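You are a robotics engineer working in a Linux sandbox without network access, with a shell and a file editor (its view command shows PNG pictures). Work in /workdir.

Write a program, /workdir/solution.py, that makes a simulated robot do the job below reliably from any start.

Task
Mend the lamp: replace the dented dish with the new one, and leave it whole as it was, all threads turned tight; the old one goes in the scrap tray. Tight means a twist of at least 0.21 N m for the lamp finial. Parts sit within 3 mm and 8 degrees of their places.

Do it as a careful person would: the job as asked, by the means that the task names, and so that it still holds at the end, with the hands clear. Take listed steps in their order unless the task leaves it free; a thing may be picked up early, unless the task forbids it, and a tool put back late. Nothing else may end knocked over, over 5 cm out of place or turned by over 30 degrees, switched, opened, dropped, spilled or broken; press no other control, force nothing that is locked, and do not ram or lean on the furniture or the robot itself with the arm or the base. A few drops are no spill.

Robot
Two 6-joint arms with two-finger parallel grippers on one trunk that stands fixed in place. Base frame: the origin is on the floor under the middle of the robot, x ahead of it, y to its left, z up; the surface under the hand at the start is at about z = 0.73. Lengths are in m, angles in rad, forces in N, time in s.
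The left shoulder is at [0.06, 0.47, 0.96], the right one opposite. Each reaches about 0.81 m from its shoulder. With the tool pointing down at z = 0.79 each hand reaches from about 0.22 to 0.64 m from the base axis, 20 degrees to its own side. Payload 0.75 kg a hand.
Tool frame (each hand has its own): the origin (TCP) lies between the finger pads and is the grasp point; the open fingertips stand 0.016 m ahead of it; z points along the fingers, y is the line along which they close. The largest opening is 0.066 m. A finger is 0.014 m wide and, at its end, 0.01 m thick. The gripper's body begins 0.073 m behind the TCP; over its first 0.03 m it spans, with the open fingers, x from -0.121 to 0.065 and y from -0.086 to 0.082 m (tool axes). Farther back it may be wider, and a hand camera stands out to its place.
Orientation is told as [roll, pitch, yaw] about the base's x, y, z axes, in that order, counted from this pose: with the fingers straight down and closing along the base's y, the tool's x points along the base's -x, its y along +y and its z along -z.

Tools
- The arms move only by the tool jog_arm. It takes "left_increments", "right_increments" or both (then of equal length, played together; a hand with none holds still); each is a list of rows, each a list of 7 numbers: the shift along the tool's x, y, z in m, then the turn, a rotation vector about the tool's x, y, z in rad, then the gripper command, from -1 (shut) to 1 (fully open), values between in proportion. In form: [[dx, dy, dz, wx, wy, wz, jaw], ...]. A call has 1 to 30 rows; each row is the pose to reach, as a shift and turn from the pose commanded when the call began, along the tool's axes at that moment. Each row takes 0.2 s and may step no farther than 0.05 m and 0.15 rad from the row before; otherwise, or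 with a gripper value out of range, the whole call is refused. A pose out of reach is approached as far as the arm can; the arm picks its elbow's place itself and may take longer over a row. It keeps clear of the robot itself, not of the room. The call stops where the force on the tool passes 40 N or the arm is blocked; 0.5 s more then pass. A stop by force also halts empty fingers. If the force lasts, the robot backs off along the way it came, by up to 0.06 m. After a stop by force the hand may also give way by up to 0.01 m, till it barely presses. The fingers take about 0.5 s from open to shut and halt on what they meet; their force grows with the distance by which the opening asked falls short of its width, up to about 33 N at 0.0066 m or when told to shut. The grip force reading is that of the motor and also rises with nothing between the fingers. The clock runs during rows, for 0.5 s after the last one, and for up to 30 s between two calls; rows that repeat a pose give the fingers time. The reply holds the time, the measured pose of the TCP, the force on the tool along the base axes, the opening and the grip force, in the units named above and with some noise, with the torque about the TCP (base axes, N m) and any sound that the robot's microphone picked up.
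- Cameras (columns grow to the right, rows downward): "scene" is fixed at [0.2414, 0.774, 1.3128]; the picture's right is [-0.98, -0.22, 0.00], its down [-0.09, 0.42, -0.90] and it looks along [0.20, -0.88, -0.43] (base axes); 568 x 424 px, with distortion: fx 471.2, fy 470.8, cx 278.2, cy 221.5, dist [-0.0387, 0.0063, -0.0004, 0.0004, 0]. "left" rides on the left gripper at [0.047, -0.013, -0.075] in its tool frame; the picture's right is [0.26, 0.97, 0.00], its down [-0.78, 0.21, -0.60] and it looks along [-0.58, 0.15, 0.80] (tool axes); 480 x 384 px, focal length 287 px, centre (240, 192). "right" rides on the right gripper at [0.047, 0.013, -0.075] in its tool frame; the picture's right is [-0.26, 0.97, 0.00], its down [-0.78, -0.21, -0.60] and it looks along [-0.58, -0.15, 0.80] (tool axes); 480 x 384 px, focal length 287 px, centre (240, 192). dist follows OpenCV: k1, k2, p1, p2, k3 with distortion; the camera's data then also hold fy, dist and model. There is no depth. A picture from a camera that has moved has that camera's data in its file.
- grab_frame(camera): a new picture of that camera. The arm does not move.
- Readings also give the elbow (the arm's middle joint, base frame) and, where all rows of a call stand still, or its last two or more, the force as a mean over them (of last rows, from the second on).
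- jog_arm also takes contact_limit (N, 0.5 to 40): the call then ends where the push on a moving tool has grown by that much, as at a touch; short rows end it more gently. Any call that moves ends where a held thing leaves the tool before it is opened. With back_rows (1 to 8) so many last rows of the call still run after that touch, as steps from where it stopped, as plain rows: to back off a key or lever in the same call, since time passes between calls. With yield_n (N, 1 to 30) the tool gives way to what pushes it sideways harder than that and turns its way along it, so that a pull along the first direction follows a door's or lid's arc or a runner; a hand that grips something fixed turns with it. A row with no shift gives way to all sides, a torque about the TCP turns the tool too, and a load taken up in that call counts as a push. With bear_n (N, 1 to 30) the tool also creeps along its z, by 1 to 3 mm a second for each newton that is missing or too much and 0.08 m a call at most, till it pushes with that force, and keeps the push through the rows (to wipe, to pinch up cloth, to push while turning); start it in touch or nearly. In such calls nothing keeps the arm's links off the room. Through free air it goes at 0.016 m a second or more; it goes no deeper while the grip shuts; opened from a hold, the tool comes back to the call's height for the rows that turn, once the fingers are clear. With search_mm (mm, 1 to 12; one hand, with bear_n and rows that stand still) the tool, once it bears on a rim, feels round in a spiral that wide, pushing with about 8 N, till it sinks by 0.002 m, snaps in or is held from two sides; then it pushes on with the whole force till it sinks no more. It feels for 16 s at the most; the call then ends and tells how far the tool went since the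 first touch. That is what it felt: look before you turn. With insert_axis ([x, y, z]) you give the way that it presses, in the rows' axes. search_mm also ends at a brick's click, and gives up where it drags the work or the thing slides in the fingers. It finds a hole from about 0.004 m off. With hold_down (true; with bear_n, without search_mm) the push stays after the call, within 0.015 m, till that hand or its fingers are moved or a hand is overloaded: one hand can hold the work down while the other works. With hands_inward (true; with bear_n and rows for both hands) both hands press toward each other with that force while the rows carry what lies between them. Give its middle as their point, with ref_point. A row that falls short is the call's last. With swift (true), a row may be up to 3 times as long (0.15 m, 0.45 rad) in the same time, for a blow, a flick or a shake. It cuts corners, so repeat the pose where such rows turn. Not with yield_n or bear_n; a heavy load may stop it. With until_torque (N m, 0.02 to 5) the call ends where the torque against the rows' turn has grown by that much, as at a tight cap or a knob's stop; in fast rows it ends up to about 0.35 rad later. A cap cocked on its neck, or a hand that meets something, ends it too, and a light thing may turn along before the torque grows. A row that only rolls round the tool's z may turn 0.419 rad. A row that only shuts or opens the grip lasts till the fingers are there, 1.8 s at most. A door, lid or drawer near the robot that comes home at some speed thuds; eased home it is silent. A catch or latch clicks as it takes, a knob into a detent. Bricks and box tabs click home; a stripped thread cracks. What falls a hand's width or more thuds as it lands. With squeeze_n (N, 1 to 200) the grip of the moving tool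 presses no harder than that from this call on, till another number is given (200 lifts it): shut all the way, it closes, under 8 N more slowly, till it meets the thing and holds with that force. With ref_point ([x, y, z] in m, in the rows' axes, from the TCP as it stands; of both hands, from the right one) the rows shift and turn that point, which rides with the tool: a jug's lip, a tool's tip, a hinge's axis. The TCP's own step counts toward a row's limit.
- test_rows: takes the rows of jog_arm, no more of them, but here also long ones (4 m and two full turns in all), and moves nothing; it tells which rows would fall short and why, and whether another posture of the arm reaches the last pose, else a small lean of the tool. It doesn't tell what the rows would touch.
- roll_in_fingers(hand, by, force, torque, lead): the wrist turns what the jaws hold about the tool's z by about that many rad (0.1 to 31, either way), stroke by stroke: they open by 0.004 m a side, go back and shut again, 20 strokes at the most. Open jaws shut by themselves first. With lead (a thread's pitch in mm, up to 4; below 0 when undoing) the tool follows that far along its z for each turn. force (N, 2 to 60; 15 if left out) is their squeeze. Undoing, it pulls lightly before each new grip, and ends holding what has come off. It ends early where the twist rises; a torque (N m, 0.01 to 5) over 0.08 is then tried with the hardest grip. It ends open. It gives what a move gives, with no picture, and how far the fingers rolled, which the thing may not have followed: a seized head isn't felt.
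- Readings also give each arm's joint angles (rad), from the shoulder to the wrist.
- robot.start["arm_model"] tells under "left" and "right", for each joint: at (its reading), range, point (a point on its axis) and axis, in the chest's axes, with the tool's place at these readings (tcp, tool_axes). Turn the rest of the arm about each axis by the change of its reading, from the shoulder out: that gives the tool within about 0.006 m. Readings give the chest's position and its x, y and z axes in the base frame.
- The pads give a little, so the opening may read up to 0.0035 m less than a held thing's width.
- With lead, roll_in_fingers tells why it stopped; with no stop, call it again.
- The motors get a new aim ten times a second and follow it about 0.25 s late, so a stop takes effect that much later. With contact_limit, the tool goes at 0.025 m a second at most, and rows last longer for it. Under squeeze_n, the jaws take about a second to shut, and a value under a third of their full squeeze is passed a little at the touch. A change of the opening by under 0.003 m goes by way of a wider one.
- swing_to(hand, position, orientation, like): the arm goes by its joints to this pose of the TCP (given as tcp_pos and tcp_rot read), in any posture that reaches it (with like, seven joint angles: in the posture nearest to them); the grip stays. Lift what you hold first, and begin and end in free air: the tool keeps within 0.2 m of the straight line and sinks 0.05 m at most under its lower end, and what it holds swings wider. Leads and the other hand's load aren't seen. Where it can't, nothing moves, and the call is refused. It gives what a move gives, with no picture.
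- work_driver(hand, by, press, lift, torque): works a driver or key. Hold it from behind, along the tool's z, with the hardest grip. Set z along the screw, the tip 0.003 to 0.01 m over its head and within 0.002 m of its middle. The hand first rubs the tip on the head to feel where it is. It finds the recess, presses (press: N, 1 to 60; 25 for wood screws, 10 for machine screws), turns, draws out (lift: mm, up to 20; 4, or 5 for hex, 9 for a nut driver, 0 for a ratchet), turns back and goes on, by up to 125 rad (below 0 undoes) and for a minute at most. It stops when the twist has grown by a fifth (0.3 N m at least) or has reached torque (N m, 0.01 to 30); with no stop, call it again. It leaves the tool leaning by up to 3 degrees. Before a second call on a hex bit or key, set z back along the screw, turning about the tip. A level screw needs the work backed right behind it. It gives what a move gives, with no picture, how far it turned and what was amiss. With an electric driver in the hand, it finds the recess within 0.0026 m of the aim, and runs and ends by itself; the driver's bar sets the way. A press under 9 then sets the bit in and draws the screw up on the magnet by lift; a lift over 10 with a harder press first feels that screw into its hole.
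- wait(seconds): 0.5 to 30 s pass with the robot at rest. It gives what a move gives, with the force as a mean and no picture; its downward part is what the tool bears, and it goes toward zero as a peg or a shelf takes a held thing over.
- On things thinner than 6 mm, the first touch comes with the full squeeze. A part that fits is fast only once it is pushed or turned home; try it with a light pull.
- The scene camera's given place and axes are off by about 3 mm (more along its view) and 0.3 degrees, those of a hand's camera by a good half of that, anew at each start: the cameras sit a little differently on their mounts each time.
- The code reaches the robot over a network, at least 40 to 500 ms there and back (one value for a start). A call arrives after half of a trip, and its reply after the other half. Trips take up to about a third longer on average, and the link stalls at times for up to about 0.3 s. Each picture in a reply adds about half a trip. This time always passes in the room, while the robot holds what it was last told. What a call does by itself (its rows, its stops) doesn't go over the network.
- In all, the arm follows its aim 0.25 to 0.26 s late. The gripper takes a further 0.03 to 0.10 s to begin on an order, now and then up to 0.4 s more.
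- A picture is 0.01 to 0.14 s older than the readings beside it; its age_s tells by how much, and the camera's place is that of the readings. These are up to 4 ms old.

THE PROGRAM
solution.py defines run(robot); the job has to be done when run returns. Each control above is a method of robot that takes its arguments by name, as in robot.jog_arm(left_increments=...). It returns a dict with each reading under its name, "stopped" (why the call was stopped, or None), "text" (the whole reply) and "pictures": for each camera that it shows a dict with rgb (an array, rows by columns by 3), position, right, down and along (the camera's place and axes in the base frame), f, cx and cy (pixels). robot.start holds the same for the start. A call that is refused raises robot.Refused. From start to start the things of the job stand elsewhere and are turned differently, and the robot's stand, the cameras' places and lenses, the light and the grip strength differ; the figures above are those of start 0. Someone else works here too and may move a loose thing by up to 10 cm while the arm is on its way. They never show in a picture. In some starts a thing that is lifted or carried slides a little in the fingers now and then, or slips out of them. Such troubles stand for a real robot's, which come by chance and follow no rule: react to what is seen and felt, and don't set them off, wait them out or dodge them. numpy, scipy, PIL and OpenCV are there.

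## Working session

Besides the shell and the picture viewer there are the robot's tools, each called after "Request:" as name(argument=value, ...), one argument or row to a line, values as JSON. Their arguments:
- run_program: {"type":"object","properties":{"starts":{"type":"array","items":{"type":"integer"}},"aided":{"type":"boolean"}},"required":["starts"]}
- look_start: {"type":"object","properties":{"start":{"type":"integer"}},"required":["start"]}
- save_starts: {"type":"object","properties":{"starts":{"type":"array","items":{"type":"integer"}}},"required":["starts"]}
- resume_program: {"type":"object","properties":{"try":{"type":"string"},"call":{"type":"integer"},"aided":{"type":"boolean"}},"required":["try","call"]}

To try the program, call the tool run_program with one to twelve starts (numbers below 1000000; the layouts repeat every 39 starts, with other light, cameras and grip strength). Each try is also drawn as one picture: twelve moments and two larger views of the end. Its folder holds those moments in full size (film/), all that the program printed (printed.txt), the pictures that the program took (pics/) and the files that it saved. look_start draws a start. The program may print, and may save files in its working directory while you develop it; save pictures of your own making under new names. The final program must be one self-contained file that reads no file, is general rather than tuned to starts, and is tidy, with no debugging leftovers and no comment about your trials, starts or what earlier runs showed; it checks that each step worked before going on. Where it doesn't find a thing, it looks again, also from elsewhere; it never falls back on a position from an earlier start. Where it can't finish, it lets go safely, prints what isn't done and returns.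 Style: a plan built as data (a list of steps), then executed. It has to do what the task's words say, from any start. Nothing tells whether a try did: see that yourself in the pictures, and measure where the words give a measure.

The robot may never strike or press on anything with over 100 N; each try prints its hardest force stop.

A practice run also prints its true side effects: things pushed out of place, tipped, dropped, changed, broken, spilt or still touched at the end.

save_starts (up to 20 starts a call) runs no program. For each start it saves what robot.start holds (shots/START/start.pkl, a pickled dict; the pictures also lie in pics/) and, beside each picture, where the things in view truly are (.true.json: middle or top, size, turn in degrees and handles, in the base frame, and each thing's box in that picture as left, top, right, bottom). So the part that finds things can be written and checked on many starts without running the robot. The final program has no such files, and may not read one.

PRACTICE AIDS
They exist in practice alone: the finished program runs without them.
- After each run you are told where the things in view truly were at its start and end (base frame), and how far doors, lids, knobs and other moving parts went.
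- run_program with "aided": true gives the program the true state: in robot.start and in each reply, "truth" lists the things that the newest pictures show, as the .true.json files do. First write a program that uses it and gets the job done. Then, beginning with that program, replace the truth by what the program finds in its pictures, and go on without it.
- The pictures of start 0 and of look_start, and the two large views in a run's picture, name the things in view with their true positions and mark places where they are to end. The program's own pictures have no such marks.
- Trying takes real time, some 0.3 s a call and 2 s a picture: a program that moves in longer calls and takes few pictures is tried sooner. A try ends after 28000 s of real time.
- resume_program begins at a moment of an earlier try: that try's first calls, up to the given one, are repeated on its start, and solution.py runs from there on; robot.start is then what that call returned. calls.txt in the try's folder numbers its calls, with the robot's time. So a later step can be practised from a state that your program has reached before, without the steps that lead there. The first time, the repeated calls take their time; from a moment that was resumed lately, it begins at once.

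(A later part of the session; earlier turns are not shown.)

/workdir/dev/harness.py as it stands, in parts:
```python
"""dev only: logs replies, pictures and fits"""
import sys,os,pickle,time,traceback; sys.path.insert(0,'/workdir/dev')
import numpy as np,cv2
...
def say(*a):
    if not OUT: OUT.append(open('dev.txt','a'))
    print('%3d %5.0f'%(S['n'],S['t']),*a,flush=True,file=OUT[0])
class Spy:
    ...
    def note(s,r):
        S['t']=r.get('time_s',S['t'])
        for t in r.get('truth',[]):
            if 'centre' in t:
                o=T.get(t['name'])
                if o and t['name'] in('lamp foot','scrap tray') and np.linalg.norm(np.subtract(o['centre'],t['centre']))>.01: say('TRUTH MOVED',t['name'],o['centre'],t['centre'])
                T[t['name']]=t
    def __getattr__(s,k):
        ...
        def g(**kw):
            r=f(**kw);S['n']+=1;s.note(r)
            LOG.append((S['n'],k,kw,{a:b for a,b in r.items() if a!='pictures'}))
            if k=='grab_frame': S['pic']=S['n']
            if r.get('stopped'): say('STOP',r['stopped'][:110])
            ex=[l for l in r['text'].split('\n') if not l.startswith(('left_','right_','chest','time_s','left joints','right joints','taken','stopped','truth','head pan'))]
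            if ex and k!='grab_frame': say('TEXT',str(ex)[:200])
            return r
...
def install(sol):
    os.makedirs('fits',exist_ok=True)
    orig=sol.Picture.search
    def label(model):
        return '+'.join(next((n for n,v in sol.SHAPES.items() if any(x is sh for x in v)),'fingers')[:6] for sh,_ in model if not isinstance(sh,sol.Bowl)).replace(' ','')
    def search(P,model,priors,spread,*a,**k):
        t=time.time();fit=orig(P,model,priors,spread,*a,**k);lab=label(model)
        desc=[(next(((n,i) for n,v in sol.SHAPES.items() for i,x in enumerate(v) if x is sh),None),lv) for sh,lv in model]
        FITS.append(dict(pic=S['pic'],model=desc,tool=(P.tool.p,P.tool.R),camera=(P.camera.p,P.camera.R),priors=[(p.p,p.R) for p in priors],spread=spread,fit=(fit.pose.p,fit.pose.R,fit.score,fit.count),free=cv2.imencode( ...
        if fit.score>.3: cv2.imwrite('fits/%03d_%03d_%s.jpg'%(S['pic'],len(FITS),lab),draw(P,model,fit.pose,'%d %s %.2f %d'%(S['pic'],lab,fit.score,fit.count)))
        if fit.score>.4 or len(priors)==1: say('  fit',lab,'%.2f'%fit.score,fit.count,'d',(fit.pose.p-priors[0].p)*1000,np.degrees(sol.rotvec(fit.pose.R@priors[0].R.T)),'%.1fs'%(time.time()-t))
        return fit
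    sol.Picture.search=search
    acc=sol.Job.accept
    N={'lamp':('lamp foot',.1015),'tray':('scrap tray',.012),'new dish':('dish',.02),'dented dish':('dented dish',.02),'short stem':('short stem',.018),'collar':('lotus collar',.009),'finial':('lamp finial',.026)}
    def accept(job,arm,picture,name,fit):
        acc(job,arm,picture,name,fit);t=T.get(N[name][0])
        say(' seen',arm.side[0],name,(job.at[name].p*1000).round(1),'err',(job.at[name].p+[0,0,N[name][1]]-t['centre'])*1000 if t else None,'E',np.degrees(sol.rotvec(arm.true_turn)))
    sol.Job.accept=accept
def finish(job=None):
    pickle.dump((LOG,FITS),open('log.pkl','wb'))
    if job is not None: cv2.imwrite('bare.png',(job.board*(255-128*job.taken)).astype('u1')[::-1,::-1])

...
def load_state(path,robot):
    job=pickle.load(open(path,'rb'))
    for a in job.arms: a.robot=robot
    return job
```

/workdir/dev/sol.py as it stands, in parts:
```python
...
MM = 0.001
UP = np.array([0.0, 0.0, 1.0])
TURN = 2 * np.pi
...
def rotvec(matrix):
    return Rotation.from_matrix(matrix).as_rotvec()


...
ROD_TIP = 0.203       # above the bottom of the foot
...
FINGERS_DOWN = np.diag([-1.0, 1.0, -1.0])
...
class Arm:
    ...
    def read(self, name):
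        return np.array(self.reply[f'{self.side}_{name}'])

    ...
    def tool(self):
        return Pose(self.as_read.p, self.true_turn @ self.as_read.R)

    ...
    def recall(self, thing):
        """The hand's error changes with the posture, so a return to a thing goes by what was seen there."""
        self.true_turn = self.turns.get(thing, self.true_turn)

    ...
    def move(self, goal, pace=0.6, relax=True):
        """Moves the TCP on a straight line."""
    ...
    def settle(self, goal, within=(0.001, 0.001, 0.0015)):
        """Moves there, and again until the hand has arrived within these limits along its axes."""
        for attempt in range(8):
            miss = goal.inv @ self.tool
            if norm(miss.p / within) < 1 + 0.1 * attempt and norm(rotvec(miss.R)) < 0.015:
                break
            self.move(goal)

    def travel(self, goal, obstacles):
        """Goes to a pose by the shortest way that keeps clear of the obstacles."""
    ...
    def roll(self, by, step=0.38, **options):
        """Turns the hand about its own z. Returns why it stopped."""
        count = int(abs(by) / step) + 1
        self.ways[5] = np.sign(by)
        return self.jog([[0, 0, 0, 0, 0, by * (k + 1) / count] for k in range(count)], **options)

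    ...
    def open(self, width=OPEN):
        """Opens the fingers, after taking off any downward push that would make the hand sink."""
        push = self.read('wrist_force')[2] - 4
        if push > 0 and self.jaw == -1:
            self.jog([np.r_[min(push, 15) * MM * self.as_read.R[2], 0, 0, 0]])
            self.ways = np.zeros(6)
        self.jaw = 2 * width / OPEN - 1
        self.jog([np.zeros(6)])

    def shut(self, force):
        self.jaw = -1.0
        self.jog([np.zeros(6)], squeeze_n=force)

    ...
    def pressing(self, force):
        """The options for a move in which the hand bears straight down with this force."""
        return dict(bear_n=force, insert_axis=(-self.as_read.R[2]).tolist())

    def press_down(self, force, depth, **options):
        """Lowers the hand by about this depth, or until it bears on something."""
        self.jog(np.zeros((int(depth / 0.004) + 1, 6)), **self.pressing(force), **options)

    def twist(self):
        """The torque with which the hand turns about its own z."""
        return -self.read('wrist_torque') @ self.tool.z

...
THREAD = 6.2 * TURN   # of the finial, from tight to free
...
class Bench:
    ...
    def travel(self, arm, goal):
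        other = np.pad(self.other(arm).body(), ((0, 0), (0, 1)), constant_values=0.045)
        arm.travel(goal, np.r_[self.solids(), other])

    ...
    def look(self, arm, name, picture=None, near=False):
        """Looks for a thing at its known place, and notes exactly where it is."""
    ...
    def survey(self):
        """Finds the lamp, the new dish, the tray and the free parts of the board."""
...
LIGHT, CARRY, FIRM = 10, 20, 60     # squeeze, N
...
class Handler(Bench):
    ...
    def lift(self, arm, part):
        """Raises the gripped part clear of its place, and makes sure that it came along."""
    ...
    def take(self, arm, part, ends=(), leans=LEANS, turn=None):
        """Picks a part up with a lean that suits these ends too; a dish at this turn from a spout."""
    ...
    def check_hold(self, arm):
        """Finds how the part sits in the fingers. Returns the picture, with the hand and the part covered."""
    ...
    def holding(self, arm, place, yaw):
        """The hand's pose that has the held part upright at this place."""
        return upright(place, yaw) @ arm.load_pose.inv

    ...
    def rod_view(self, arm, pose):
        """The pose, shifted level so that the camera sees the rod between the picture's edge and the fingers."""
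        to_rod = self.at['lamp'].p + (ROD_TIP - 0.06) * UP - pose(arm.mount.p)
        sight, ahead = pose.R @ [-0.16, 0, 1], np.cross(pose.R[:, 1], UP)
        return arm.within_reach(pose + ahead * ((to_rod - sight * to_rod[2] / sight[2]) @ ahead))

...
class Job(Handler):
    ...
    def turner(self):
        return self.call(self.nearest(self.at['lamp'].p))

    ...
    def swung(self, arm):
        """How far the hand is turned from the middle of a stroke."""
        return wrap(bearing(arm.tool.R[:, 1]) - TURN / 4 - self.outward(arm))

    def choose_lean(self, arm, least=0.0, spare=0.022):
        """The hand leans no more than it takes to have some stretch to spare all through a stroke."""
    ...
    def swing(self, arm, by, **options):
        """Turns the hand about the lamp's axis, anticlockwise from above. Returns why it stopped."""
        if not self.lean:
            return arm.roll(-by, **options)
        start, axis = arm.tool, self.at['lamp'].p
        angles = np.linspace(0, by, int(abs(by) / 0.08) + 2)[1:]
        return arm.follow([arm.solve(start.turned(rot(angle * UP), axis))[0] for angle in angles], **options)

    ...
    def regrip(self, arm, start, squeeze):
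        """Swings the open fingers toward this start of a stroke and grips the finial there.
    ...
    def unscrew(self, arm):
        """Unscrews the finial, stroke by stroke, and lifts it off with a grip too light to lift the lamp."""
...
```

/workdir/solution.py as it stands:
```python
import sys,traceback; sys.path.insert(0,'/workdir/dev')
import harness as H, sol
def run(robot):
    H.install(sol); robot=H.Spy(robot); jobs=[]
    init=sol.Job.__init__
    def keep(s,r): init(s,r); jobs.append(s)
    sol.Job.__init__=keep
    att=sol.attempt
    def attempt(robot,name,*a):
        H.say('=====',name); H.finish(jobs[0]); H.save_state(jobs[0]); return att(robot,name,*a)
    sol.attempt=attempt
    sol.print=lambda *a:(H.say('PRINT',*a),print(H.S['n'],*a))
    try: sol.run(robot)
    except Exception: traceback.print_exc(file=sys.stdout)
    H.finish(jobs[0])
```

```bash
cd /workdir; cat > dev/exp3.py <<'EOF'
import sys,traceback; sys.path.insert(0,'/workdir/dev')
import harness as H, sol
from sol import *
def run(robot):
    H.install(sol); robot=H.Spy(robot); job=H.load_state('/workdir/runs/025_start48/state/252.pkl',robot)
    P=lambda *a:H.say('X',*a)
    def st(tag):
        robot.grab_frame(camera=arm.side)
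        f,g,c=H.T['lamp foot'],H.T['lamp finial'],H.T['lotus collar']
        P(tag,'foot',np.array(f['centre'])*1000,f['yaw'],f.get('tilt'),'fin-col',np.subtract(g['centre'],c['centre'])*1000,g['yaw'],g.get('tilt'),'hand',arm.tool.p*1000,'F',arm.read('wrist_force'),'tw %.2f'%arm.twist())
    try:
        arm=job.turner();arm.recall('lamp');leans=[job.choose_lean(arm)]
        job.take(arm,'finial',leans=leans);arm.recall('lamp')
        yaw=(arm.tool@arm.load_pose).yaw-job.swung(arm)+1.0
        def over(gap): return job.holding(arm,job.at['lamp'].p+(ROD_TIP+gap)*UP,yaw)
        for k,off in enumerate([(0,0),(0,0),(1.5,0),(0,-1.5),(-2.5,0),(0,2.5),(0,0),(3.5,0),(0,-3.5),(0,0),(-5,0)]):
            v=job.rod_view(arm,over(.028))
            job.travel(arm,v) if k==0 else arm.move(v)
            job.look(arm,'lamp',job.check_hold(arm),near=True)
            d=np.r_[off,0]*MM
            arm.move(over(.014)+d);arm.settle(over(.005)+d,(.0007,.0007,.002))
            P('--- offset',off,'load',arm.load_pose.p*1000,np.degrees(rotvec(FINGERS_DOWN@arm.load_pose.R)));st('above')
            for i in range(2): arm.press_down(3,.01);st('pressed')
            arm.roll(1.6,**arm.pressing(3));st('turned')
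            arm.move(arm.tool+.005*UP,pace=.3);st('pulled')
            arm.press_down(3,.012);arm.roll(-2.6);arm.shut(LIGHT);arm.move(arm.tool+.022*UP,pace=.3);st('lifted');arm.shut(CARRY)
    except Exception: traceback.print_exc(file=sys.stdout)
    H.finish(job)
EOF
cp dev/exp3.py solution.py
```

```text
(no output)
```

Request:
resume_program(
  try="025_start48",
  call=252,
  aided=true,
)

```text
start 48: the program ran to its end; ended at 904 s after 223 calls; force stops 1, the hardest at 48 N; side effects: ol finial is still touched; picture: runs/026_start48/film.png
truly, at the start (base frame, m): lamp foot middle [0.341, -0.151, 0.847], turned -81.0 degrees; long stem middle [0.341, -0.151, 0.818], turned -81.0 degrees; dish middle [0.501, -0.239, 0.765], turned 35.0 degrees; short stem middle [0.341, -0.151, 0.905], turned -81.0 degrees; lotus collar middle [0.341, -0.151, 0.932], turned -81.0 degrees; lamp finial middle [0.341, -0.151, 0.967], turned -81.0 degrees; dented dish middle [0.341, -0.151, 0.867], turned -81.0 degrees; scrap tray top [0.467, 0.149, 0.749], turned -90.0 degrees; scrap tray middle [0.467, 0.149, 0.757], turned -90.0 degrees; red work board middle [0.452, -0.126, 0.737], turned -90.0 degrees
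truly, at the end (base frame, m): lamp foot middle [0.376, -0.138, 0.847], turned 62.0 degrees; long stem middle [0.376, -0.137, 0.818], turned 62.0 degrees; dish middle [0.376, -0.137, 0.867], turned 59.0 degrees; short stem middle [0.376, -0.138, 0.905], turned 49.0 degrees; lotus collar middle [0.404, -0.123, 0.875], turned -180.0 degrees; lamp finial middle [0.372, -0.096, 1.004], turned -95.0 degrees; dented dish middle [0.465, 0.149, 0.769], turned -110.0 degrees; scrap tray top [0.467, 0.149, 0.749], turned -90.0 degrees; red work board middle [0.452, -0.126, 0.737], turned -90.0 degrees; scrap tray middle [0.467, 0.149, 0.757], turned -90.0 degrees; leaflet middle [0.775, -0.086, 0.863], turned -90.0 degrees
Traceback (most recent call last):
  File "solution.py", line 19, in run
    job.look(arm,'lamp',job.check_hold(arm),near=True)
                        ~~~~~~~~~~~~~~^^^^^
  File "/workdir/dev/sol.py", line 1072, in check_hold
    raise Trouble(f'the {part} cannot be made out in the fingers')
sol.Trouble: the finial cannot be made out in the fingers
```

```bash
cd /workdir; grep ' X \|STOP\|TEXT' runs/026*/dev.txt | cut -c1-200
```

```text
  1   584 TEXT ['stops so far: 1, the hardest at 48 N']
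  3   587 TEXT ['stops so far: 1, the hardest at 48 N']
  5   589 TEXT ['stops so far: 1, the hardest at 48 N']
  6   591 TEXT ['stops so far: 1, the hardest at 48 N']
  7   592 TEXT ['stops so far: 1, the hardest at 48 N']
  8   594 TEXT ['stops so far: 1, the hardest at 48 N']
  9   596 TEXT ['stops so far: 1, the hardest at 48 N']
 10   598 TEXT ['stops so far: 1, the hardest at 48 N']
 11   600 TEXT ['stops so far: 1, the hardest at 48 N']
 13   609 TEXT ['stops so far: 1, the hardest at 48 N']
 15   612 TEXT ['stops so far: 1, the hardest at 48 N']
 16   614 TEXT ['stops so far: 1, the hardest at 48 N']
 17   616 TEXT ['stops so far: 1, the hardest at 48 N']
 18   617 TEXT ['stops so far: 1, the hardest at 48 N']
 19   619 TEXT ['stops so far: 1, the hardest at 48 N']
 19   619 X --- offset (0, 0) load [ 0.3 -0.1 21.1] [  0.2   0.4 119.7]
 20   619 X above foot [ 378. -140.  847.] -29.0 0 fin-col [-16.  30. 102.] 15.0 2 hand [ 380.  -146.   974.9] F [6.4 5.4 0.4] tw -0.03
 21   620 TEXT ['stops so far: 1, the hardest at 48 N']
 22   620 X pressed foot [ 378. -140.  847.] -29.0 0 fin-col [-16.  31. 100.] 15.0 2 hand [ 380.4 -145.2  972.7] F [5.3 5.5 2.3] tw 0.03
 23   622 TEXT ['stops so far: 1, the hardest at 48 N']
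 24   622 X pressed foot [ 378. -140.  847.] -29.0 0 fin-col [-16.  31.  98.] 15.0 1 hand [ 380.7 -145.2  971.6] F [6.1 5.8 9.3] tw -0.00
 25   624 TEXT ['stops so far: 1, the hardest at 48 N']
 26   624 X turned foot [ 378. -140.  847.] -29.0 0 fin-col [-16.  27.  97.] -74.0 0 hand [ 380.5 -147.2  970.4] F [-1.9 -2.7  0.7] tw 0.05
 27   626 TEXT ['stops so far: 1, the hardest at 48 N']
 28   626 X pulled foot [ 378. -140.  847.] -29.0 0 fin-col [-15.  27.  97.] -74.0 0 hand [ 380.2 -147.7  970.5] F [-2.6 -3.1 -5.3] tw 0.00
 29   627 TEXT ['stops so far: 1, the hardest at 48 N']
 30   629 TEXT ['stops so far: 1, the hardest at 48 N']
 31   630 TEXT ['stops so far: 1, the hardest at 48 N']
 32   633 TEXT ['stops so far: 1, the hardest at 48 N']
 33   633 X lifted foot [ 380. -142.  847.] 43.0 0 fin-col [-31.  -5. 109.] 8.0 1 hand [ 379.3 -147.4  983.2] F [ 2.7  2.7 -0.8] tw -0.01
 34   634 TEXT ['stops so far: 1, the hardest at 48 N']
 35   639 TEXT ['stops so far: 1, the hardest at 48 N']
 37   644 TEXT ['stops so far: 1, the hardest at 48 N']
 38   646 TEXT ['stops so far: 1, the hardest at 48 N']
 39   647 TEXT ['stops so far: 1, the hardest at 48 N']
 40   649 TEXT ['stops so far: 1, the hardest at 48 N']
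 41   650 TEXT ['stops so far: 1, the hardest at 48 N']
 41   650 X --- offset (0, 0) load [ 3.7 -0.4 22.4] [ -1.1   2.2 119.7]
 42   650 X above foot [ 380. -142.  847.] 43.0 0 fin-col [-39.   1. 100.] -49.0 4 hand [ 373.9 -140.4  974. ] F [-3.5 -4.3 -3.2] tw -0.01
 43   652 TEXT ['stops so far: 1, the hardest at 48 N']
 44   652 X pressed foot [ 380. -142.  847.] 43.0 0 fin-col [-38.   2.  99.] -49.0 4 hand [ 375.  -139.2  974.3] F [1.9 2.5 1.8] tw -0.04
 45   653 TEXT ['stops so far: 1, the hardest at 48 N']
 46   653 X pressed foot [ 380. -142.  847.] 43.0 0 fin-col [-39.   4.  97.] -49.0 8 hand [ 375.  -138.3  972.1] F [4.  5.2 7.3] tw 0.02
 47   655 TEXT ['stops so far: 1, the hardest at 48 N']
 48   655 X turned foot [ 380. -142.  847.] 43.0 0 fin-col [-40.   6.  98.] -141.0 6 hand [ 376.7 -137.8  971.8] F [1.9 2.  3.2] tw 0.01
 49   657 TEXT ['stops so far: 1, the hardest at 48 N']
 50   657 X pulled foot [ 380. -142.  847.] 43.0 0 fin-col [-42.   4.  98.] -141.0 6 hand [ 374.2 -140.6  972.5] F [ 1.3  0.8 -0.2] tw -0.04
 51   659 TEXT ['stops so far: 1, the hardest at 48 N']
 52   661 TEXT ['stops so far: 1, the hardest at 48 N']
 53   662 TEXT ['stops so far: 1, the hardest at 48 N']
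 54   664 TEXT ['stops so far: 1, the hardest at 48 N']
 55   664 X lifted foot [ 380. -142.  847.] 43.0 0 fin-col [-38.   2. 111.] 7.0 8 hand [ 374.  -141.6  983.6] F [-0.2  0.2 -1.7] tw -0.01
 56   665 TEXT ['stops so far: 1, the hardest at 48 N']
 57   670 TEXT ['stops so far: 1, the hardest at 48 N']
 59   675 TEXT ['stops so far: 1, the hardest at 48 N']
 60   676 TEXT ['stops so far: 1, the hardest at 48 N']
 60   676 X --- offset (1.5, 0) load [ 4.1 -0.3 20.3] [  3.5   3.2 119.5]
 61   676 X above foot [ 380. -142.  847.] 43.0 0 fin-col [-40.   3. 101.] -51.0 7 hand [ 373.8 -139.3  973.8] F [ 3.6  3.8 -1.9] tw -0.03
 62   678 TEXT ['stops so far: 1, the hardest at 48 N']
 63   678 X pressed foot [ 380. -142.  847.] 43.0 0 fin-col [-39.   3. 100.] -51.0 7 hand [ 374.2 -139.3  972.3] F [4.8 5.3 1.8] tw -0.01
 64   679 TEXT ['stops so far: 1, the hardest at 48 N']
 65   679 X pressed foot [ 380. -142.  847.] 43.0 0 fin-col [-39.   4.  97.] -51.0 7 hand [ 374.3 -138.9  969.8] F [4.2 3.8 5.2] tw -0.01
 66   681 TEXT ['stops so far: 1, the hardest at 48 N']
 67   681 X turned foot [ 380. -142.  847.] 43.0 0 fin-col [-40.   5.  98.] -141.0 1 hand [ 376.  -138.2  970.5] F [4.1 3.7 3.9] tw 0.06
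 68   683 TEXT ['stops so far: 1, the hardest at 48 N']
 69   683 X pulled foot [ 380. -142.  847.] 43.0 0 fin-col [-42.   3.  99.] -142.0 2 hand [ 373.3 -141.   970.8] F [-2.5 -2.6 -2.8] tw 0.06
 70   684 TEXT ['stops so far: 1, the hardest at 48 N']
 71   686 TEXT ['stops so far: 1, the hardest at 48 N']
 72   687 TEXT ['stops so far: 1, the hardest at 48 N']
 73   690 TEXT ['stops so far: 1, the hardest at 48 N']
 74   690 X lifted foot [ 380. -142.  847.] 43.0 0 fin-col [-39.   4. 112.] 7.0 9 hand [ 373.7 -139.5  983.6] F [4.8 5.4 0.7] tw -0.05
 75   690 TEXT ['stops so far: 1, the hardest at 48 N']
 76   696 TEXT ['stops so far: 1, the hardest at 48 N']
 78   700 TEXT ['stops so far: 1, the hardest at 48 N']
 79   702 TEXT ['stops so far: 1, the hardest at 48 N']
 80   703 TEXT ['stops so far: 1, the hardest at 48 N']
 81   705 TEXT ['stops so far: 1, the hardest at 48 N']
 82   707 TEXT ['stops so far: 1, the hardest at 48 N']
 83   708 TEXT ['stops so far: 1, the hardest at 48 N']
 83   708 X --- offset (0, -1.5) load [ 4.5 -0.2 19.8] [  6.    4.3 119.4]
 84   708 X above foot [ 380. -142.  847.] 43.0 0 fin-col [-42.   1. 102.] -50.0 6 hand [ 371.9 -141.6  974.2] F [ 0.1  1.  -0.4] tw 0.00
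 85   710 TEXT ['stops so far: 1, the hardest at 48 N']
 86   710 X pressed foot [ 380. -142.  847.] 43.0 0 fin-col [-41.   2. 100.] -50.0 6 hand [ 372.5 -140.9  972.1] F [3.6 3.4 2.8] tw -0.04
 87   711 TEXT ['stops so far: 1, the hardest at 48 N']
 88   711 X pressed foot [ 380. -142.  847.] 43.0 0 fin-col [-41.   2.  97.] -51.0 6 hand [ 372.6 -140.7  969. ] F [2.7 4.  7.2] tw -0.03
 89   713 TEXT ['stops so far: 1, the hardest at 48 N']
 90   713 X turned foot [ 380. -142.  847.] 43.0 0 fin-col [-42.   4.  99.] -141.0 0 hand [ 374.1 -139.8  969.6] F [1.9 2.  2.7] tw 0.05
 91   715 TEXT ['stops so far: 1, the hardest at 48 N']
 92   715 X pulled foot [ 380. -142.  847.] 43.0 0 fin-col [-44.   2.  99.] -141.0 1 hand [ 372.  -141.9  969.8] F [ 0.4 -0.8 -1.4] tw -0.05
 93   717 TEXT ['stops so far: 1, the hardest at 48 N']
 94   719 TEXT ['stops so far: 1, the hardest at 48 N']
 95   720 TEXT ['stops so far: 1, the hardest at 48 N']
 96   722 TEXT ['stops so far: 1, the hardest at 48 N']
 97   722 X lifted foot [ 380. -142.  847.] 43.0 0 fin-col [-40.   2. 112.] 7.0 6 hand [ 372.  -141.1  982.9] F [ 1.6  1.7 -0.6] tw -0.02
 98   723 TEXT ['stops so far: 1, the hardest at 48 N']
 99   728 TEXT ['stops so far: 1, the hardest at 48 N']
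101   733 TEXT ['stops so far: 1, the hardest at 48 N']
102   734 TEXT ['stops so far: 1, the hardest at 48 N']
103   736 TEXT ['stops so far: 1, the hardest at 48 N']
104   738 TEXT ['stops so far: 1, the hardest at 48 N']
104   738 X --- offset (-2.5, 0) load [ 3.9 -0.3 22. ] [  3.8   3.6 119.5]
105   738 X above foot [ 380. -142.  847.] 43.0 0 fin-col [-33.  -2. 103.] -51.0 3 hand [ 379.8 -144.   977.5] F [-5.  -5.4 -3.7] tw 0.02
106   739 TEXT ['stops so far: 1, the hardest at 48 N']
107   739 X pressed foot [ 380. -142.  847.] 43.0 0 fin-col [-32.  -1. 103.] -51.0 2 hand [ 381.2 -142.6  976.8] F [2.3 1.7 3.9] tw -0.03
108   741 TEXT ['stops so far: 1, the hardest at 48 N']
109   741 X pressed foot [ 380. -142.  847.] 43.0 0 fin-col [-32.  -1.  99.] -51.0 2 hand [ 381.2 -142.7  973. ] F [1.9 2.  3.1] tw -0.04
110   743 TEXT ['stops so far: 1, the hardest at 48 N']
111   743 X turned foot [ 380. -142.  847.] 43.0 0 fin-col [-28.   0.  98.] -142.0 6 hand [ 386.4 -143.9  972.1] F [4.5 3.2 5.2] tw 0.04
112   744 TEXT ['stops so far: 1, the hardest at 48 N']
113   744 X pulled foot [ 380. -142.  847.] 43.0 0 fin-col [-33.   0. 100.] -142.0 7 hand [ 381.4 -143.9  973.7] F [-1.7 -1.7  0.2] tw -0.03
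114   746 TEXT ['stops so far: 1, the hardest at 48 N']
115   748 TEXT ['stops so far: 1, the hardest at 48 N']
116   749 TEXT ['stops so far: 1, the hardest at 48 N']
117   751 TEXT ['stops so far: 1, the hardest at 48 N']
118   751 X lifted foot [ 380. -142.  847.] 43.0 0 fin-col [-35.   1. 111.] 6.0 17 hand [ 380.3 -143.2  984.6] F [-1.4 -2.5 -2.5] tw 0.00
119   753 TEXT ['stops so far: 1, the hardest at 48 N']
120   758 TEXT ['stops so far: 1, the hardest at 48 N']
122   763 TEXT ['stops so far: 1, the hardest at 48 N']
123   764 TEXT ['stops so far: 1, the hardest at 48 N']
123   764 X --- offset (0, 2.5) load [ 6.5 -0.3 22.5] [ 20.8  12.8 115.8]
124   764 X above foot [ 380. -142.  847.] 43.0 0 fin-col [-29.  -4. 106.] -50.0 3 hand [ 383.4 -148.9  980. ] F [-0.6  1.  -1.5] tw -0.02
125   766 TEXT ['stops so far: 1, the hardest at 48 N']
126   766 X pressed foot [ 380. -142.  847.] 43.0 0 fin-col [-29.  -4. 103.] -50.0 3 hand [ 383.4 -149.1  977.1] F [4.5 2.8 1.5] tw -0.04
127   768 TEXT ['stops so far: 1, the hardest at 48 N']
128   768 X pressed foot [ 380. -142.  847.] 43.0 0 fin-col [-29.  -5. 100.] -50.0 3 hand [ 383.9 -149.3  973.9] F [2.5 2.2 2. ] tw -0.02
129   770 TEXT ['stops so far: 1, the hardest at 48 N']
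130   770 X turned foot [ 380. -142.  847.] 43.0 0 fin-col [-28.  -7.  99.] -141.0 13 hand [ 385.4 -150.2  970.4] F [3.2 1.3 3.3] tw -0.01
131   771 TEXT ['stops so far: 1, the hardest at 48 N']
132   771 X pulled foot [ 380. -142.  847.] 43.0 0 fin-col [-30.  -9.  99.] -142.0 14 hand [ 383.7 -151.5  971.1] F [-0.8 -0.9 -0.7] tw -0.01
133   773 TEXT ['stops so far: 1, the hardest at 48 N']
134   776 TEXT ['stops so far: 1, the hardest at 48 N']
135   776 TEXT ['stops so far: 1, the hardest at 48 N']
136   779 TEXT ['stops so far: 1, the hardest at 48 N']
137   779 X lifted foot [ 376. -137.  847.] 63.0 0 fin-col [-29. -18. 107.] -44.0 7 hand [ 381.8 -149.8  981.1] F [ 0.3  0.7 -1.6] tw 0.04
138   781 TEXT ['stops so far: 1, the hardest at 48 N']
139   786 TEXT ['stops so far: 1, the hardest at 48 N']
141   791 TEXT ['stops so far: 1, the hardest at 48 N']
142   793 TEXT ['stops so far: 1, the hardest at 48 N']
143   794 TEXT ['stops so far: 1, the hardest at 48 N']
144   796 TEXT ['stops so far: 1, the hardest at 48 N']
145   798 TEXT ['stops so far: 1, the hardest at 48 N']
145   798 X --- offset (0, 0) load [-2.  -0.1 24.1] [ 10.1  -0.5 110.5]
146   798 X above foot [ 376. -137.  847.] 63.0 0 fin-col [-24. -18. 105.] -93.0 6 hand [ 382.7 -154.1  979.7] F [3.4 1.2 1.2] tw -0.02
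147   799 TEXT ['stops so far: 1, the hardest at 48 N']
148   799 X pressed foot [ 376. -137.  847.] 63.0 0 fin-col [-23. -17. 103.] -93.0 5 hand [ 383.3 -153.5  977.5] F [2.6 2.  3.2] tw -0.04
149   801 TEXT ['stops so far: 1, the hardest at 48 N']
150   801 X pressed foot [ 376. -137.  847.] 63.0 0 fin-col [-23. -17. 100.] -93.0 5 hand [ 383.5 -153.5  974.3] F [2.2 1.  4. ] tw -0.04
151   802 TEXT ['stops so far: 1, the hardest at 48 N']
152   802 X turned foot [ 376. -137.  847.] 63.0 0 fin-col [-14. -24.  97.] 177.0 16 hand [ 384.1 -153.9  971.3] F [4.8 2.2 7.4] tw -0.02
153   804 TEXT ['stops so far: 1, the hardest at 48 N']
154   804 X pulled foot [ 376. -137.  847.] 63.0 0 fin-col [-15. -25.  96.] 177.0 16 hand [ 383.8 -154.9  971.5] F [2.2 0.8 2.3] tw -0.05
155   806 TEXT ['stops so far: 1, the hardest at 48 N']
156   808 TEXT ['stops so far: 1, the hardest at 48 N']
157   809 TEXT ['stops so far: 1, the hardest at 48 N']
158   811 TEXT ['stops so far: 1, the hardest at 48 N']
159   811 X lifted foot [ 376. -137.  847.] 63.0 0 fin-col [-25. -25. 112.] -36.0 7 hand [ 382.7 -155.2  985.3] F [ 0.4 -0.7 -1.4] tw -0.01
160   813 TEXT ['stops so far: 1, the hardest at 48 N']
161   818 TEXT ['stops so far: 1, the hardest at 48 N']
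163   823 TEXT ['stops so far: 1, the hardest at 48 N']
164   825 TEXT ['stops so far: 1, the hardest at 48 N']
165   826 TEXT ['stops so far: 1, the hardest at 48 N']
166   828 TEXT ['stops so far: 1, the hardest at 48 N']
166   828 X --- offset (3.5, 0) load [-4.7  0.8 23.6] [ -3.7  -8.5 108.7]
167   828 X above foot [ 376. -137.  847.] 63.0 0 fin-col [-20. -19. 104.] -91.0 1 hand [ 387.4 -151.4  979. ] F [ 1.2  1.2 -0.2] tw 0.00
168   830 TEXT ['stops so far: 1, the hardest at 48 N']
169   830 X pressed foot [ 376. -137.  847.] 63.0 0 fin-col [-19. -18. 103.] -91.0 1 hand [ 388.2 -150.3  978.1] F [3.4 3.3 1.8] tw 0.02
170   831 TEXT ['stops so far: 1, the hardest at 48 N']
171   831 X pressed foot [ 376. -137.  847.] 63.0 0 fin-col [-19. -18. 100.] -91.0 1 hand [ 388.5 -150.5  974.4] F [2.5 3.1 5.4] tw 0.04
172   833 TEXT ['stops so far: 1, the hardest at 48 N']
173   833 X turned foot [ 376. -137.  847.] 63.0 0 fin-col [-14. -20. 100.] 178.0 4 hand [ 389.  -151.   974.3] F [0.1 0.5 2.6] tw 0.02
174   835 TEXT ['stops so far: 1, the hardest at 48 N']
175   835 X pulled foot [ 376. -137.  847.] 63.0 0 fin-col [-16. -21. 101.] 178.0 3 hand [ 387.  -151.7  974.8] F [-0.6 -0.5  0. ] tw 0.04
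176   836 TEXT ['stops so far: 1, the hardest at 48 N']
177   838 TEXT ['stops so far: 1, the hardest at 48 N']
178   840 TEXT ['stops so far: 1, the hardest at 48 N']
179   842 TEXT ['stops so far: 1, the hardest at 48 N']
180   842 X lifted foot [ 376. -137.  847.] 63.0 0 fin-col [-19. -20. 114.] -33.0 11 hand [ 387.5 -151.1  987.9] F [-4.  -5.1 -4.3] tw -0.03
181   843 TEXT ['stops so far: 1, the hardest at 48 N']
182   848 TEXT ['stops so far: 1, the hardest at 48 N']
184   853 TEXT ['stops so far: 1, the hardest at 48 N']
185   854 TEXT ['stops so far: 1, the hardest at 48 N']
186   856 TEXT ['stops so far: 1, the hardest at 48 N']
186   856 X --- offset (0, -3.5) load [-5.7  0.6 23.2] [-10.6 -12.3 107.9]
187   856 X above foot [ 376. -137.  847.] 63.0 0 fin-col [-20. -16. 103.] -90.0 3 hand [ 386.1 -147.   978.5] F [1.4 2.4 0.6] tw 0.00
188   858 TEXT ['stops so far: 1, the hardest at 48 N']
189   858 X pressed foot [ 376. -137.  847.] 63.0 0 fin-col [-20. -16. 100.] -92.0 2 hand [ 386.9 -146.9  975.9] F [2.9 5.  3.6] tw -0.01
190   859 TEXT ['stops so far: 1, the hardest at 48 N']
191   859 X pressed foot [ 376. -137.  847.] 63.0 0 fin-col [-20. -16.  99.] -92.0 2 hand [ 387.1 -146.9  975.8] F [5.  5.5 7.1] tw 0.00
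192   861 TEXT ['stops so far: 1, the hardest at 48 N']
193   861 X turned foot [ 376. -137.  847.] 63.0 0 fin-col [-17. -16. 101.] 177.0 9 hand [ 387.6 -146.9  975.7] F [1.9 1.9 3.9] tw 0.02
194   863 TEXT ['stops so far: 1, the hardest at 48 N']
195   863 X pulled foot [ 376. -137.  847.] 63.0 0 fin-col [-18. -16. 103.] 177.0 9 hand [ 386.3 -147.3  978.3] F [3.  2.6 1.2] tw -0.02
196   864 TEXT ['stops so far: 1, the hardest at 48 N']
197   866 TEXT ['stops so far: 1, the hardest at 48 N']
198   867 TEXT ['stops so far: 1, the hardest at 48 N']
199   869 TEXT ['stops so far: 1, the hardest at 48 N']
200   869 X lifted foot [ 376. -138.  847.] 63.0 0 fin-col [-22. -16. 116.] -34.0 15 hand [ 387.1 -147.3  990.8] F [3.4 5.3 0.3] tw 0.02
201   871 TEXT ['stops so far: 1, the hardest at 48 N']
202   876 TEXT ['stops so far: 1, the hardest at 48 N']
204   880 TEXT ['stops so far: 1, the hardest at 48 N']
205   881 TEXT ['stops so far: 1, the hardest at 48 N']
206   883 TEXT ['stops so far: 1, the hardest at 48 N']
206   883 X --- offset (0, 0) load [-3.9  0.5 22.3] [ -4.5  -7.5 107.9]
207   883 X above foot [ 376. -138.  847.] 63.0 0 fin-col [-15. -10. 105.] -92.0 6 hand [ 391.9 -142.4  979.6] F [ 2.4  3.2 -1.4] tw 0.01
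208   884 TEXT ['stops so far: 1, the hardest at 48 N']
209   884 X pressed foot [ 376. -138.  847.] 63.0 0 fin-col [-14. -10. 104.] -92.0 5 hand [ 392.6 -141.4  978.4] F [4.9 6.3 2.4] tw 0.03
210   886 TEXT ['stops so far: 1, the hardest at 48 N']
211   886 X pressed foot [ 376. -138.  847.] 63.0 0 fin-col [-14. -10. 100.] -92.0 5 hand [ 392.6 -141.6  974.6] F [3.8 4.3 2.9] tw 0.03
212   888 TEXT ['stops so far: 1, the hardest at 48 N']
213   888 X turned foot [ 376. -138.  847.] 63.0 0 fin-col [-11. -11.  95.] 176.0 4 hand [ 393.2 -141.9  969.2] F [5.1 4.3 1.7] tw 0.02
214   890 TEXT ['stops so far: 1, the hardest at 48 N']
215   890 X pulled foot [ 376. -138.  847.] 63.0 0 fin-col [-11. -12.  97.] 177.0 4 hand [ 393.  -142.7  971.6] F [ 0.2  0.3 -2.2] tw -0.01
216   891 TEXT ['stops so far: 1, the hardest at 48 N']
217   893 TEXT ['stops so far: 1, the hardest at 48 N']
218   895 TEXT ['stops so far: 1, the hardest at 48 N']
219   897 TEXT ['stops so far: 1, the hardest at 48 N']
220   897 X lifted foot [ 376. -138.  847.] 62.0 0 fin-col [-19. -11. 108.] -36.0 16 hand [ 393.6 -143.5  983.5] F [ 2.5  3.1 -0.7] tw 0.01
221   898 TEXT ['stops so far: 1, the hardest at 48 N']
222   903 TEXT ['stops so far: 1, the hardest at 48 N']
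```

```bash
cd /workdir; sed -i "s/if not l.startswith(('left_'/if not l.startswith(('stops so far','left_'/" dev/harness.py; cat > dev/exp3.py <<'EOF'
import sys,traceback; sys.path.insert(0,'/workdir/dev')
import harness as H, sol
from sol import *
def run(robot):
    H.install(sol); robot=H.Spy(robot); job=Job(robot)
    P=lambda *a:H.say('X',*a)
    def st(tag):
        robot.grab_frame(camera=arm.side)
        f,g,c=H.T['lamp foot'],H.T['lamp finial'],H.T['lotus collar']
        return '%s %s t%d foot %d,%d,%d t%d z%.1f F%.0f |'%(tag,(np.subtract(g['centre'],c['centre'])*1000).round().astype(int),g.get('tilt'),f['centre'][0]*1000,f['centre'][1]*1000,f['yaw'],f.get('tilt'),arm.tool.p[2]*1000,arm.read('wrist_force')[2])
    try:
        job.survey();arm=job.turner();job.unscrew(arm)
        rng=np.random.default_rng(int(job.at['lamp'].p[0]*1e5))
        for k,r in enumerate([0,0,1.5,2.5,3.5,4.5,5.5]):
            yaw=(arm.tool@arm.load_pose).yaw-job.swung(arm)+.8
            def over(gap): return job.holding(arm,job.at['lamp'].p+(ROD_TIP+gap)*UP,yaw)
            arm.move(arm.tool+.012*UP)
            arm.move(job.rod_view(arm,over(.028)))
            job.look(arm,'lamp',job.check_hold(arm),near=True)
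            a=rng.uniform(0,TURN);d=r*np.array([np.cos(a),np.sin(a),0])*MM
            arm.move(over(.014)+d);arm.settle(over(.005)+d,(.0007,.0007,.002))
            L=[st('above')]
            for i in range(2): arm.press_down(3,.01);L.append(st('press'))
            job.swing(arm,-1.6,**arm.pressing(3));L.append(st('turned'))
            job.stack.append('finial');arm.load,job.undone=None,THREAD-1.6
            arm.open();L.append(st('open'))
            P('offset',d[:2]*1000,*L)
            job.regrip(arm,-1.6,CARRY)
            if job.lean: job.swing(arm,1.6);arm.open();job.regrip(arm,-1.6,CARRY);job.swing(arm,1.4)
            else: job.swing(arm,3)
            job.undone=THREAD+1;arm.shut(LIGHT);job.lift(arm,'finial');P('width',arm.read('width')*1000);arm.shut(CARRY)
    except Exception: traceback.print_exc(file=sys.stdout)
    H.finish(job)
EOF
cp dev/exp3.py solution.py
```

```text
(no output)
```

Request:
run_program(
  starts=[48,62,41,49,53,59],
  aided=true,
)

```text
start 48: the program ran to its end; ended at 380 s after 219 calls; force stops 0; side effects: none; picture: runs/027_start48/film.png
truly, at the start (base frame, m): lamp foot middle [0.341, -0.151, 0.847], turned -81.0 degrees; long stem middle [0.341, -0.151, 0.818], turned -81.0 degrees; dish middle [0.501, -0.239, 0.765], turned 35.0 degrees; short stem middle [0.341, -0.151, 0.905], turned -81.0 degrees; lotus collar middle [0.341, -0.151, 0.932], turned -81.0 degrees; lamp finial middle [0.341, -0.151, 0.967], turned -81.0 degrees; dented dish middle [0.341, -0.151, 0.867], turned -81.0 degrees; scrap tray top [0.467, 0.149, 0.749], turned -90.0 degrees; scrap tray middle [0.467, 0.149, 0.757], turned -90.0 degrees; red work board middle [0.452, -0.126, 0.737], turned -90.0 degrees
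truly, at the end (base frame, m): lamp foot middle [0.364, -0.144, 0.847], turned -51.0 degrees; long stem middle [0.365, -0.145, 0.818], turned -51.0 degrees; dish middle [0.502, -0.241, 0.765], turned 34.0 degrees; short stem middle [0.365, -0.144, 0.905], turned -55.0 degrees; lotus collar middle [0.365, -0.144, 0.932], turned -55.0 degrees; lamp finial middle [0.598, -0.147, 0.757], turned -127.0 degrees; dented dish middle [0.365, -0.145, 0.867], turned -52.0 degrees; scrap tray top [0.467, 0.149, 0.749], turned -90.0 degrees; red work board middle [0.452, -0.126, 0.737], turned -90.0 degrees; scrap tray middle [0.467, 0.149, 0.757], turned -90.0 degrees; leaflet middle [0.775, -0.086, 0.863], turned -90.0 degrees
Traceback (most recent call last):
  File "solution.py", line 28, in run
    job.regrip(arm,-1.6,CARRY)
    ~~~~~~~~~~^^^^^^^^^^^^^^^^
  File "/workdir/dev/sol.py", line 1305, in regrip
    raise Trouble('the fingers get no hold on the finial')
sol.Trouble: the fingers get no hold on the finial

start 62: the program ran to its end; ended at 521 s after 305 calls; force stops 0; side effects: ol finial is still touched; picture: runs/027_start62/film.png
truly, at the start (base frame, m): lamp foot middle [0.336, -0.068, 0.847], turned -142.0 degrees; long stem middle [0.336, -0.068, 0.818], turned -142.0 degrees; dish middle [0.333, -0.232, 0.765], turned -17.0 degrees; short stem middle [0.336, -0.068, 0.905], turned -142.0 degrees; lotus collar middle [0.336, -0.068, 0.932], turned -142.0 degrees; lamp finial middle [0.336, -0.068, 0.967], turned -142.0 degrees; dented dish middle [0.336, -0.068, 0.867], turned -142.0 degrees; scrap tray top [0.368, 0.147, 0.749], turned -91.0 degrees; scrap tray middle [0.368, 0.147, 0.757], turned -91.0 degrees; red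 work board middle [0.349, -0.128, 0.737], turned -91.0 degrees; leaflet middle [0.655, -0.142, 0.863], turned -90.0 degrees
truly, at the end (base frame, m): lamp foot middle [0.344, -0.066, 0.847], turned -137.0 degrees; long stem middle [0.344, -0.066, 0.818], turned -136.0 degrees; dish middle [0.333, -0.232, 0.765], turned -17.0 degrees; short stem middle [0.344, -0.066, 0.905], turned -136.0 degrees; lotus collar middle [0.344, -0.066, 0.932], turned -146.0 degrees; dented dish middle [0.344, -0.066, 0.867], turned -136.0 degrees; scrap tray top [0.368, 0.147, 0.749], turned -91.0 degrees; red work board middle [0.349, -0.127, 0.737], turned -91.0 degrees; scrap tray middle [0.368, 0.147, 0.757], turned -91.0 degrees; leaflet middle [0.655, -0.142, 0.863], turned -90.0 degrees
Traceback (most recent call last):
  File "solution.py", line 28, in run
    job.regrip(arm,-1.6,CARRY)
    ~~~~~~~~~~^^^^^^^^^^^^^^^^
  File "/workdir/dev/sol.py", line 1305, in regrip
    raise Trouble('the fingers get no hold on the finial')
sol.Trouble: the fingers get no hold on the finial

start 41: the program ran to its end; ended at 332 s after 188 calls; force stops 0; side effects: none; picture: runs/027_start41/film.png
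truly, at the start (base frame, m): lamp foot middle [0.306, 0.107, 0.847], turned -101.0 degrees; long stem middle [0.306, 0.107, 0.818], turned -101.0 degrees; dish middle [0.395, -0.204, 0.765], turned 179.0 degrees; short stem middle [0.306, 0.107, 0.905], turned -101.0 degrees; lotus collar middle [0.306, 0.107, 0.932], turned -101.0 degrees; lamp finial middle [0.306, 0.107, 0.967], turned -101.0 degrees; dented dish middle [0.306, 0.107, 0.867], turned -101.0 degrees; scrap tray top [0.355, 0.31, 0.749], turned -89.0 degrees; scrap tray middle [0.355, 0.31, 0.757], turned -89.0 degrees; red work board middle [0.343, 0.035, 0.737], turned -89.0 degrees; leaflet middle [0.655, 0.069, 0.863], turned -92.0 degrees
truly, at the end (base frame, m): lamp foot middle [0.306, 0.096, 0.847], turned -92.0 degrees; long stem middle [0.306, 0.096, 0.818], turned -92.0 degrees; dish middle [0.395, -0.204, 0.765], turned 179.0 degrees; short stem middle [0.305, 0.095, 0.905], turned -92.0 degrees; lotus collar middle [0.305, 0.095, 0.932], turned -93.0 degrees; lamp finial middle [0.188, -0.041, 0.757], turned -86.0 degrees; dented dish middle [0.306, 0.096, 0.867], turned -92.0 degrees; red work board middle [0.343, 0.034, 0.737], turned -89.0 degrees; scrap tray middle [0.355, 0.31, 0.757], turned -89.0 degrees; leaflet middle [0.655, 0.069, 0.863], turned -92.0 degrees
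Traceback (most recent call last):
  File "solution.py", line 28, in run
    job.regrip(arm,-1.6,CARRY)
    ~~~~~~~~~~^^^^^^^^^^^^^^^^
  File "/workdir/dev/sol.py", line 1305, in regrip
    raise Trouble('the fingers get no hold on the finial')
sol.Trouble: the fingers get no hold on the finial

start 49: the program ran to its end; ended at 410 s after 248 calls; force stops 0; side effects: ol collar is still touched; ol finial is still touched; picture: runs/027_start49/film.png
truly, at the start (base frame, m): lamp foot middle [0.399, -0.088, 0.847], turned -62.0 degrees; long stem middle [0.399, -0.088, 0.818], turned -62.0 degrees; dish middle [0.356, -0.273, 0.765], turned -42.0 degrees; short stem middle [0.399, -0.088, 0.905], turned -62.0 degrees; lotus collar middle [0.399, -0.088, 0.932], turned -62.0 degrees; lamp finial middle [0.399, -0.088, 0.967], turned -62.0 degrees; dented dish middle [0.399, -0.088, 0.867], turned -62.0 degrees; scrap tray top [0.456, 0.244, 0.749], turned -89.0 degrees; red work board middle [0.444, -0.031, 0.737], turned -89.0 degrees; scrap tray middle [0.456, 0.244, 0.757], turned -89.0 degrees
truly, at the end (base frame, m): lamp foot middle [0.404, -0.073, 0.847], turned -71.0 degrees; long stem middle [0.403, -0.073, 0.818], turned -71.0 degrees; dish middle [0.356, -0.273, 0.765], turned -42.0 degrees; short stem middle [0.404, -0.073, 0.905], turned -71.0 degrees; lotus collar middle [0.404, -0.072, 0.932], turned -115.0 degrees; lamp finial middle [0.405, -0.073, 0.973], turned -158.0 degrees; dented dish middle [0.404, -0.073, 0.867], turned -71.0 degrees; scrap tray top [0.456, 0.244, 0.749], turned -89.0 degrees; red work board middle [0.444, -0.031, 0.737], turned -89.0 degrees; scrap tray middle [0.456, 0.244, 0.757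], turned -89.0 degrees; leaflet middle [0.759, 0.057, 0.863], turned -91.0 degrees
Traceback (most recent call last):
  File "solution.py", line 24, in run
    job.swing(arm,-1.6,**arm.pressing(3));L.append(st('turned'))
    ~~~~~~~~~^^^^^^^^^^^^^^^^^^^^^^^^^^^^
  File "/workdir/dev/sol.py", line 1284, in swing
    return arm.roll(-by, **options)
           ~~~~~~~~^^^^^^^^^^^^^^^^
  File "/workdir/dev/sol.py", line 660, in roll
    return self.jog([[0, 0, 0, 0, 0, by * (k + 1) / count] for k in range(count)], **options)
           ~~~~~~~~^^^^^^^^^^^^^^^^^^^^^^^^^^^^^^^^^^^^^^^^^^^^^^^^^^^^^^^^^^^^^^^^^^^^^^^^^^
  File "/workdir/dev/sol.py", line 556, in jog
    raise Dropped(f'the {self.load} slipped out of the fingers')
sol.Dropped: the finial slipped out of the fingers

start 53: the program ran to its end; ended at 433 s after 271 calls; force stops 0; side effects: none; picture: runs/027_start53/film.png
truly, at the start (base frame, m): lamp foot middle [0.35, -0.182, 0.847], turned -55.0 degrees; long stem middle [0.35, -0.182, 0.818], turned -55.0 degrees; dish middle [0.524, -0.212, 0.765], turned 14.0 degrees; short stem middle [0.35, -0.182, 0.905], turned -55.0 degrees; lotus collar middle [0.35, -0.182, 0.932], turned -55.0 degrees; lamp finial middle [0.35, -0.182, 0.967], turned -55.0 degrees; dented dish middle [0.35, -0.182, 0.867], turned -55.0 degrees; scrap tray top [0.464, 0.167, 0.749], turned -89.0 degrees; red work board middle [0.452, -0.108, 0.737], turned -89.0 degrees; scrap tray middle [0.464, 0.167, 0.757], turned -89.0 degrees
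truly, at the end (base frame, m): lamp foot middle [0.349, -0.183, 0.847], turned -49.0 degrees; long stem middle [0.349, -0.182, 0.818], turned -49.0 degrees; dish middle [0.524, -0.212, 0.765], turned 14.0 degrees; short stem middle [0.349, -0.182, 0.905], turned -51.0 degrees; lotus collar middle [0.349, -0.182, 0.932], turned -51.0 degrees; lamp finial middle [0.293, -0.093, 0.771], turned 126.0 degrees; dented dish middle [0.349, -0.182, 0.867], turned -49.0 degrees; scrap tray top [0.464, 0.167, 0.749], turned -89.0 degrees; red work board middle [0.452, -0.108, 0.737], turned -89.0 degrees; scrap tray middle [0.464, 0.167, 0.757], turned -89.0 degrees; leaflet middle [0.763, -0.159, 0.863], turned -89.0 degrees
Traceback (most recent call last):
  File "solution.py", line 28, in run
    job.regrip(arm,-1.6,CARRY)
    ~~~~~~~~~~^^^^^^^^^^^^^^^^
  File "/workdir/dev/sol.py", line 1305, in regrip
    raise Trouble('the fingers get no hold on the finial')
sol.Trouble: the fingers get no hold on the finial

start 59: the program ran to its end; ended at 368 s after 216 calls; force stops 0; side effects: none; picture: runs/027_start59/film.png
truly, at the start (base frame, m): lamp foot middle [0.418, -0.114, 0.847], turned -59.0 degrees; long stem middle [0.418, -0.114, 0.818], turned -59.0 degrees; dish middle [0.37, -0.324, 0.765], turned 77.0 degrees; short stem middle [0.418, -0.114, 0.905], turned -59.0 degrees; lotus collar middle [0.418, -0.114, 0.932], turned -59.0 degrees; lamp finial middle [0.418, -0.114, 0.967], turned -59.0 degrees; dented dish middle [0.418, -0.114, 0.867], turned -59.0 degrees; scrap tray top [0.369, 0.203, 0.749], turned -91.0 degrees; scrap tray middle [0.369, 0.203, 0.757], turned -91.0 degrees; red work board middle [0.348, -0.071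, 0.737], turned -91.0 degrees
truly, at the end (base frame, m): lamp foot middle [0.429, -0.112, 0.847], turned -49.0 degrees; long stem middle [0.429, -0.111, 0.818], turned -49.0 degrees; dish middle [0.37, -0.324, 0.765], turned 77.0 degrees; short stem middle [0.429, -0.111, 0.905], turned -49.0 degrees; lotus collar middle [0.429, -0.111, 0.932], turned -49.0 degrees; lamp finial middle [0.563, -0.019, 0.753], turned -177.0 degrees; dented dish middle [0.429, -0.111, 0.867], turned -49.0 degrees; scrap tray top [0.369, 0.203, 0.749], turned -91.0 degrees; red work board middle [0.348, -0.071, 0.737], turned -91.0 degrees; leaflet middle [0.671, -0.063, 0.863], turned -88.0 degrees; scrap tray middle [0.369, 0.203, 0.757], turned -91.0 degrees
Traceback (most recent call last):
  File "solution.py", line 28, in run
    job.regrip(arm,-1.6,CARRY)
    ~~~~~~~~~~^^^^^^^^^^^^^^^^
  File "/workdir/dev/sol.py", line 1299, in regrip
    self.centre(arm, 'finial', self.outward(arm) + start, self.lean)
    ~~~~~~~~~~~^^^^^^^^^^^^^^^^^^^^^^^^^^^^^^^^^^^^^^^^^^^^^^^^^^^^^
  File "/workdir/dev/sol.py", line 1013, in centre
    raise Trouble(f'the {part} is not between the fingers')
sol.Trouble: the finial is not between the fingers
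```

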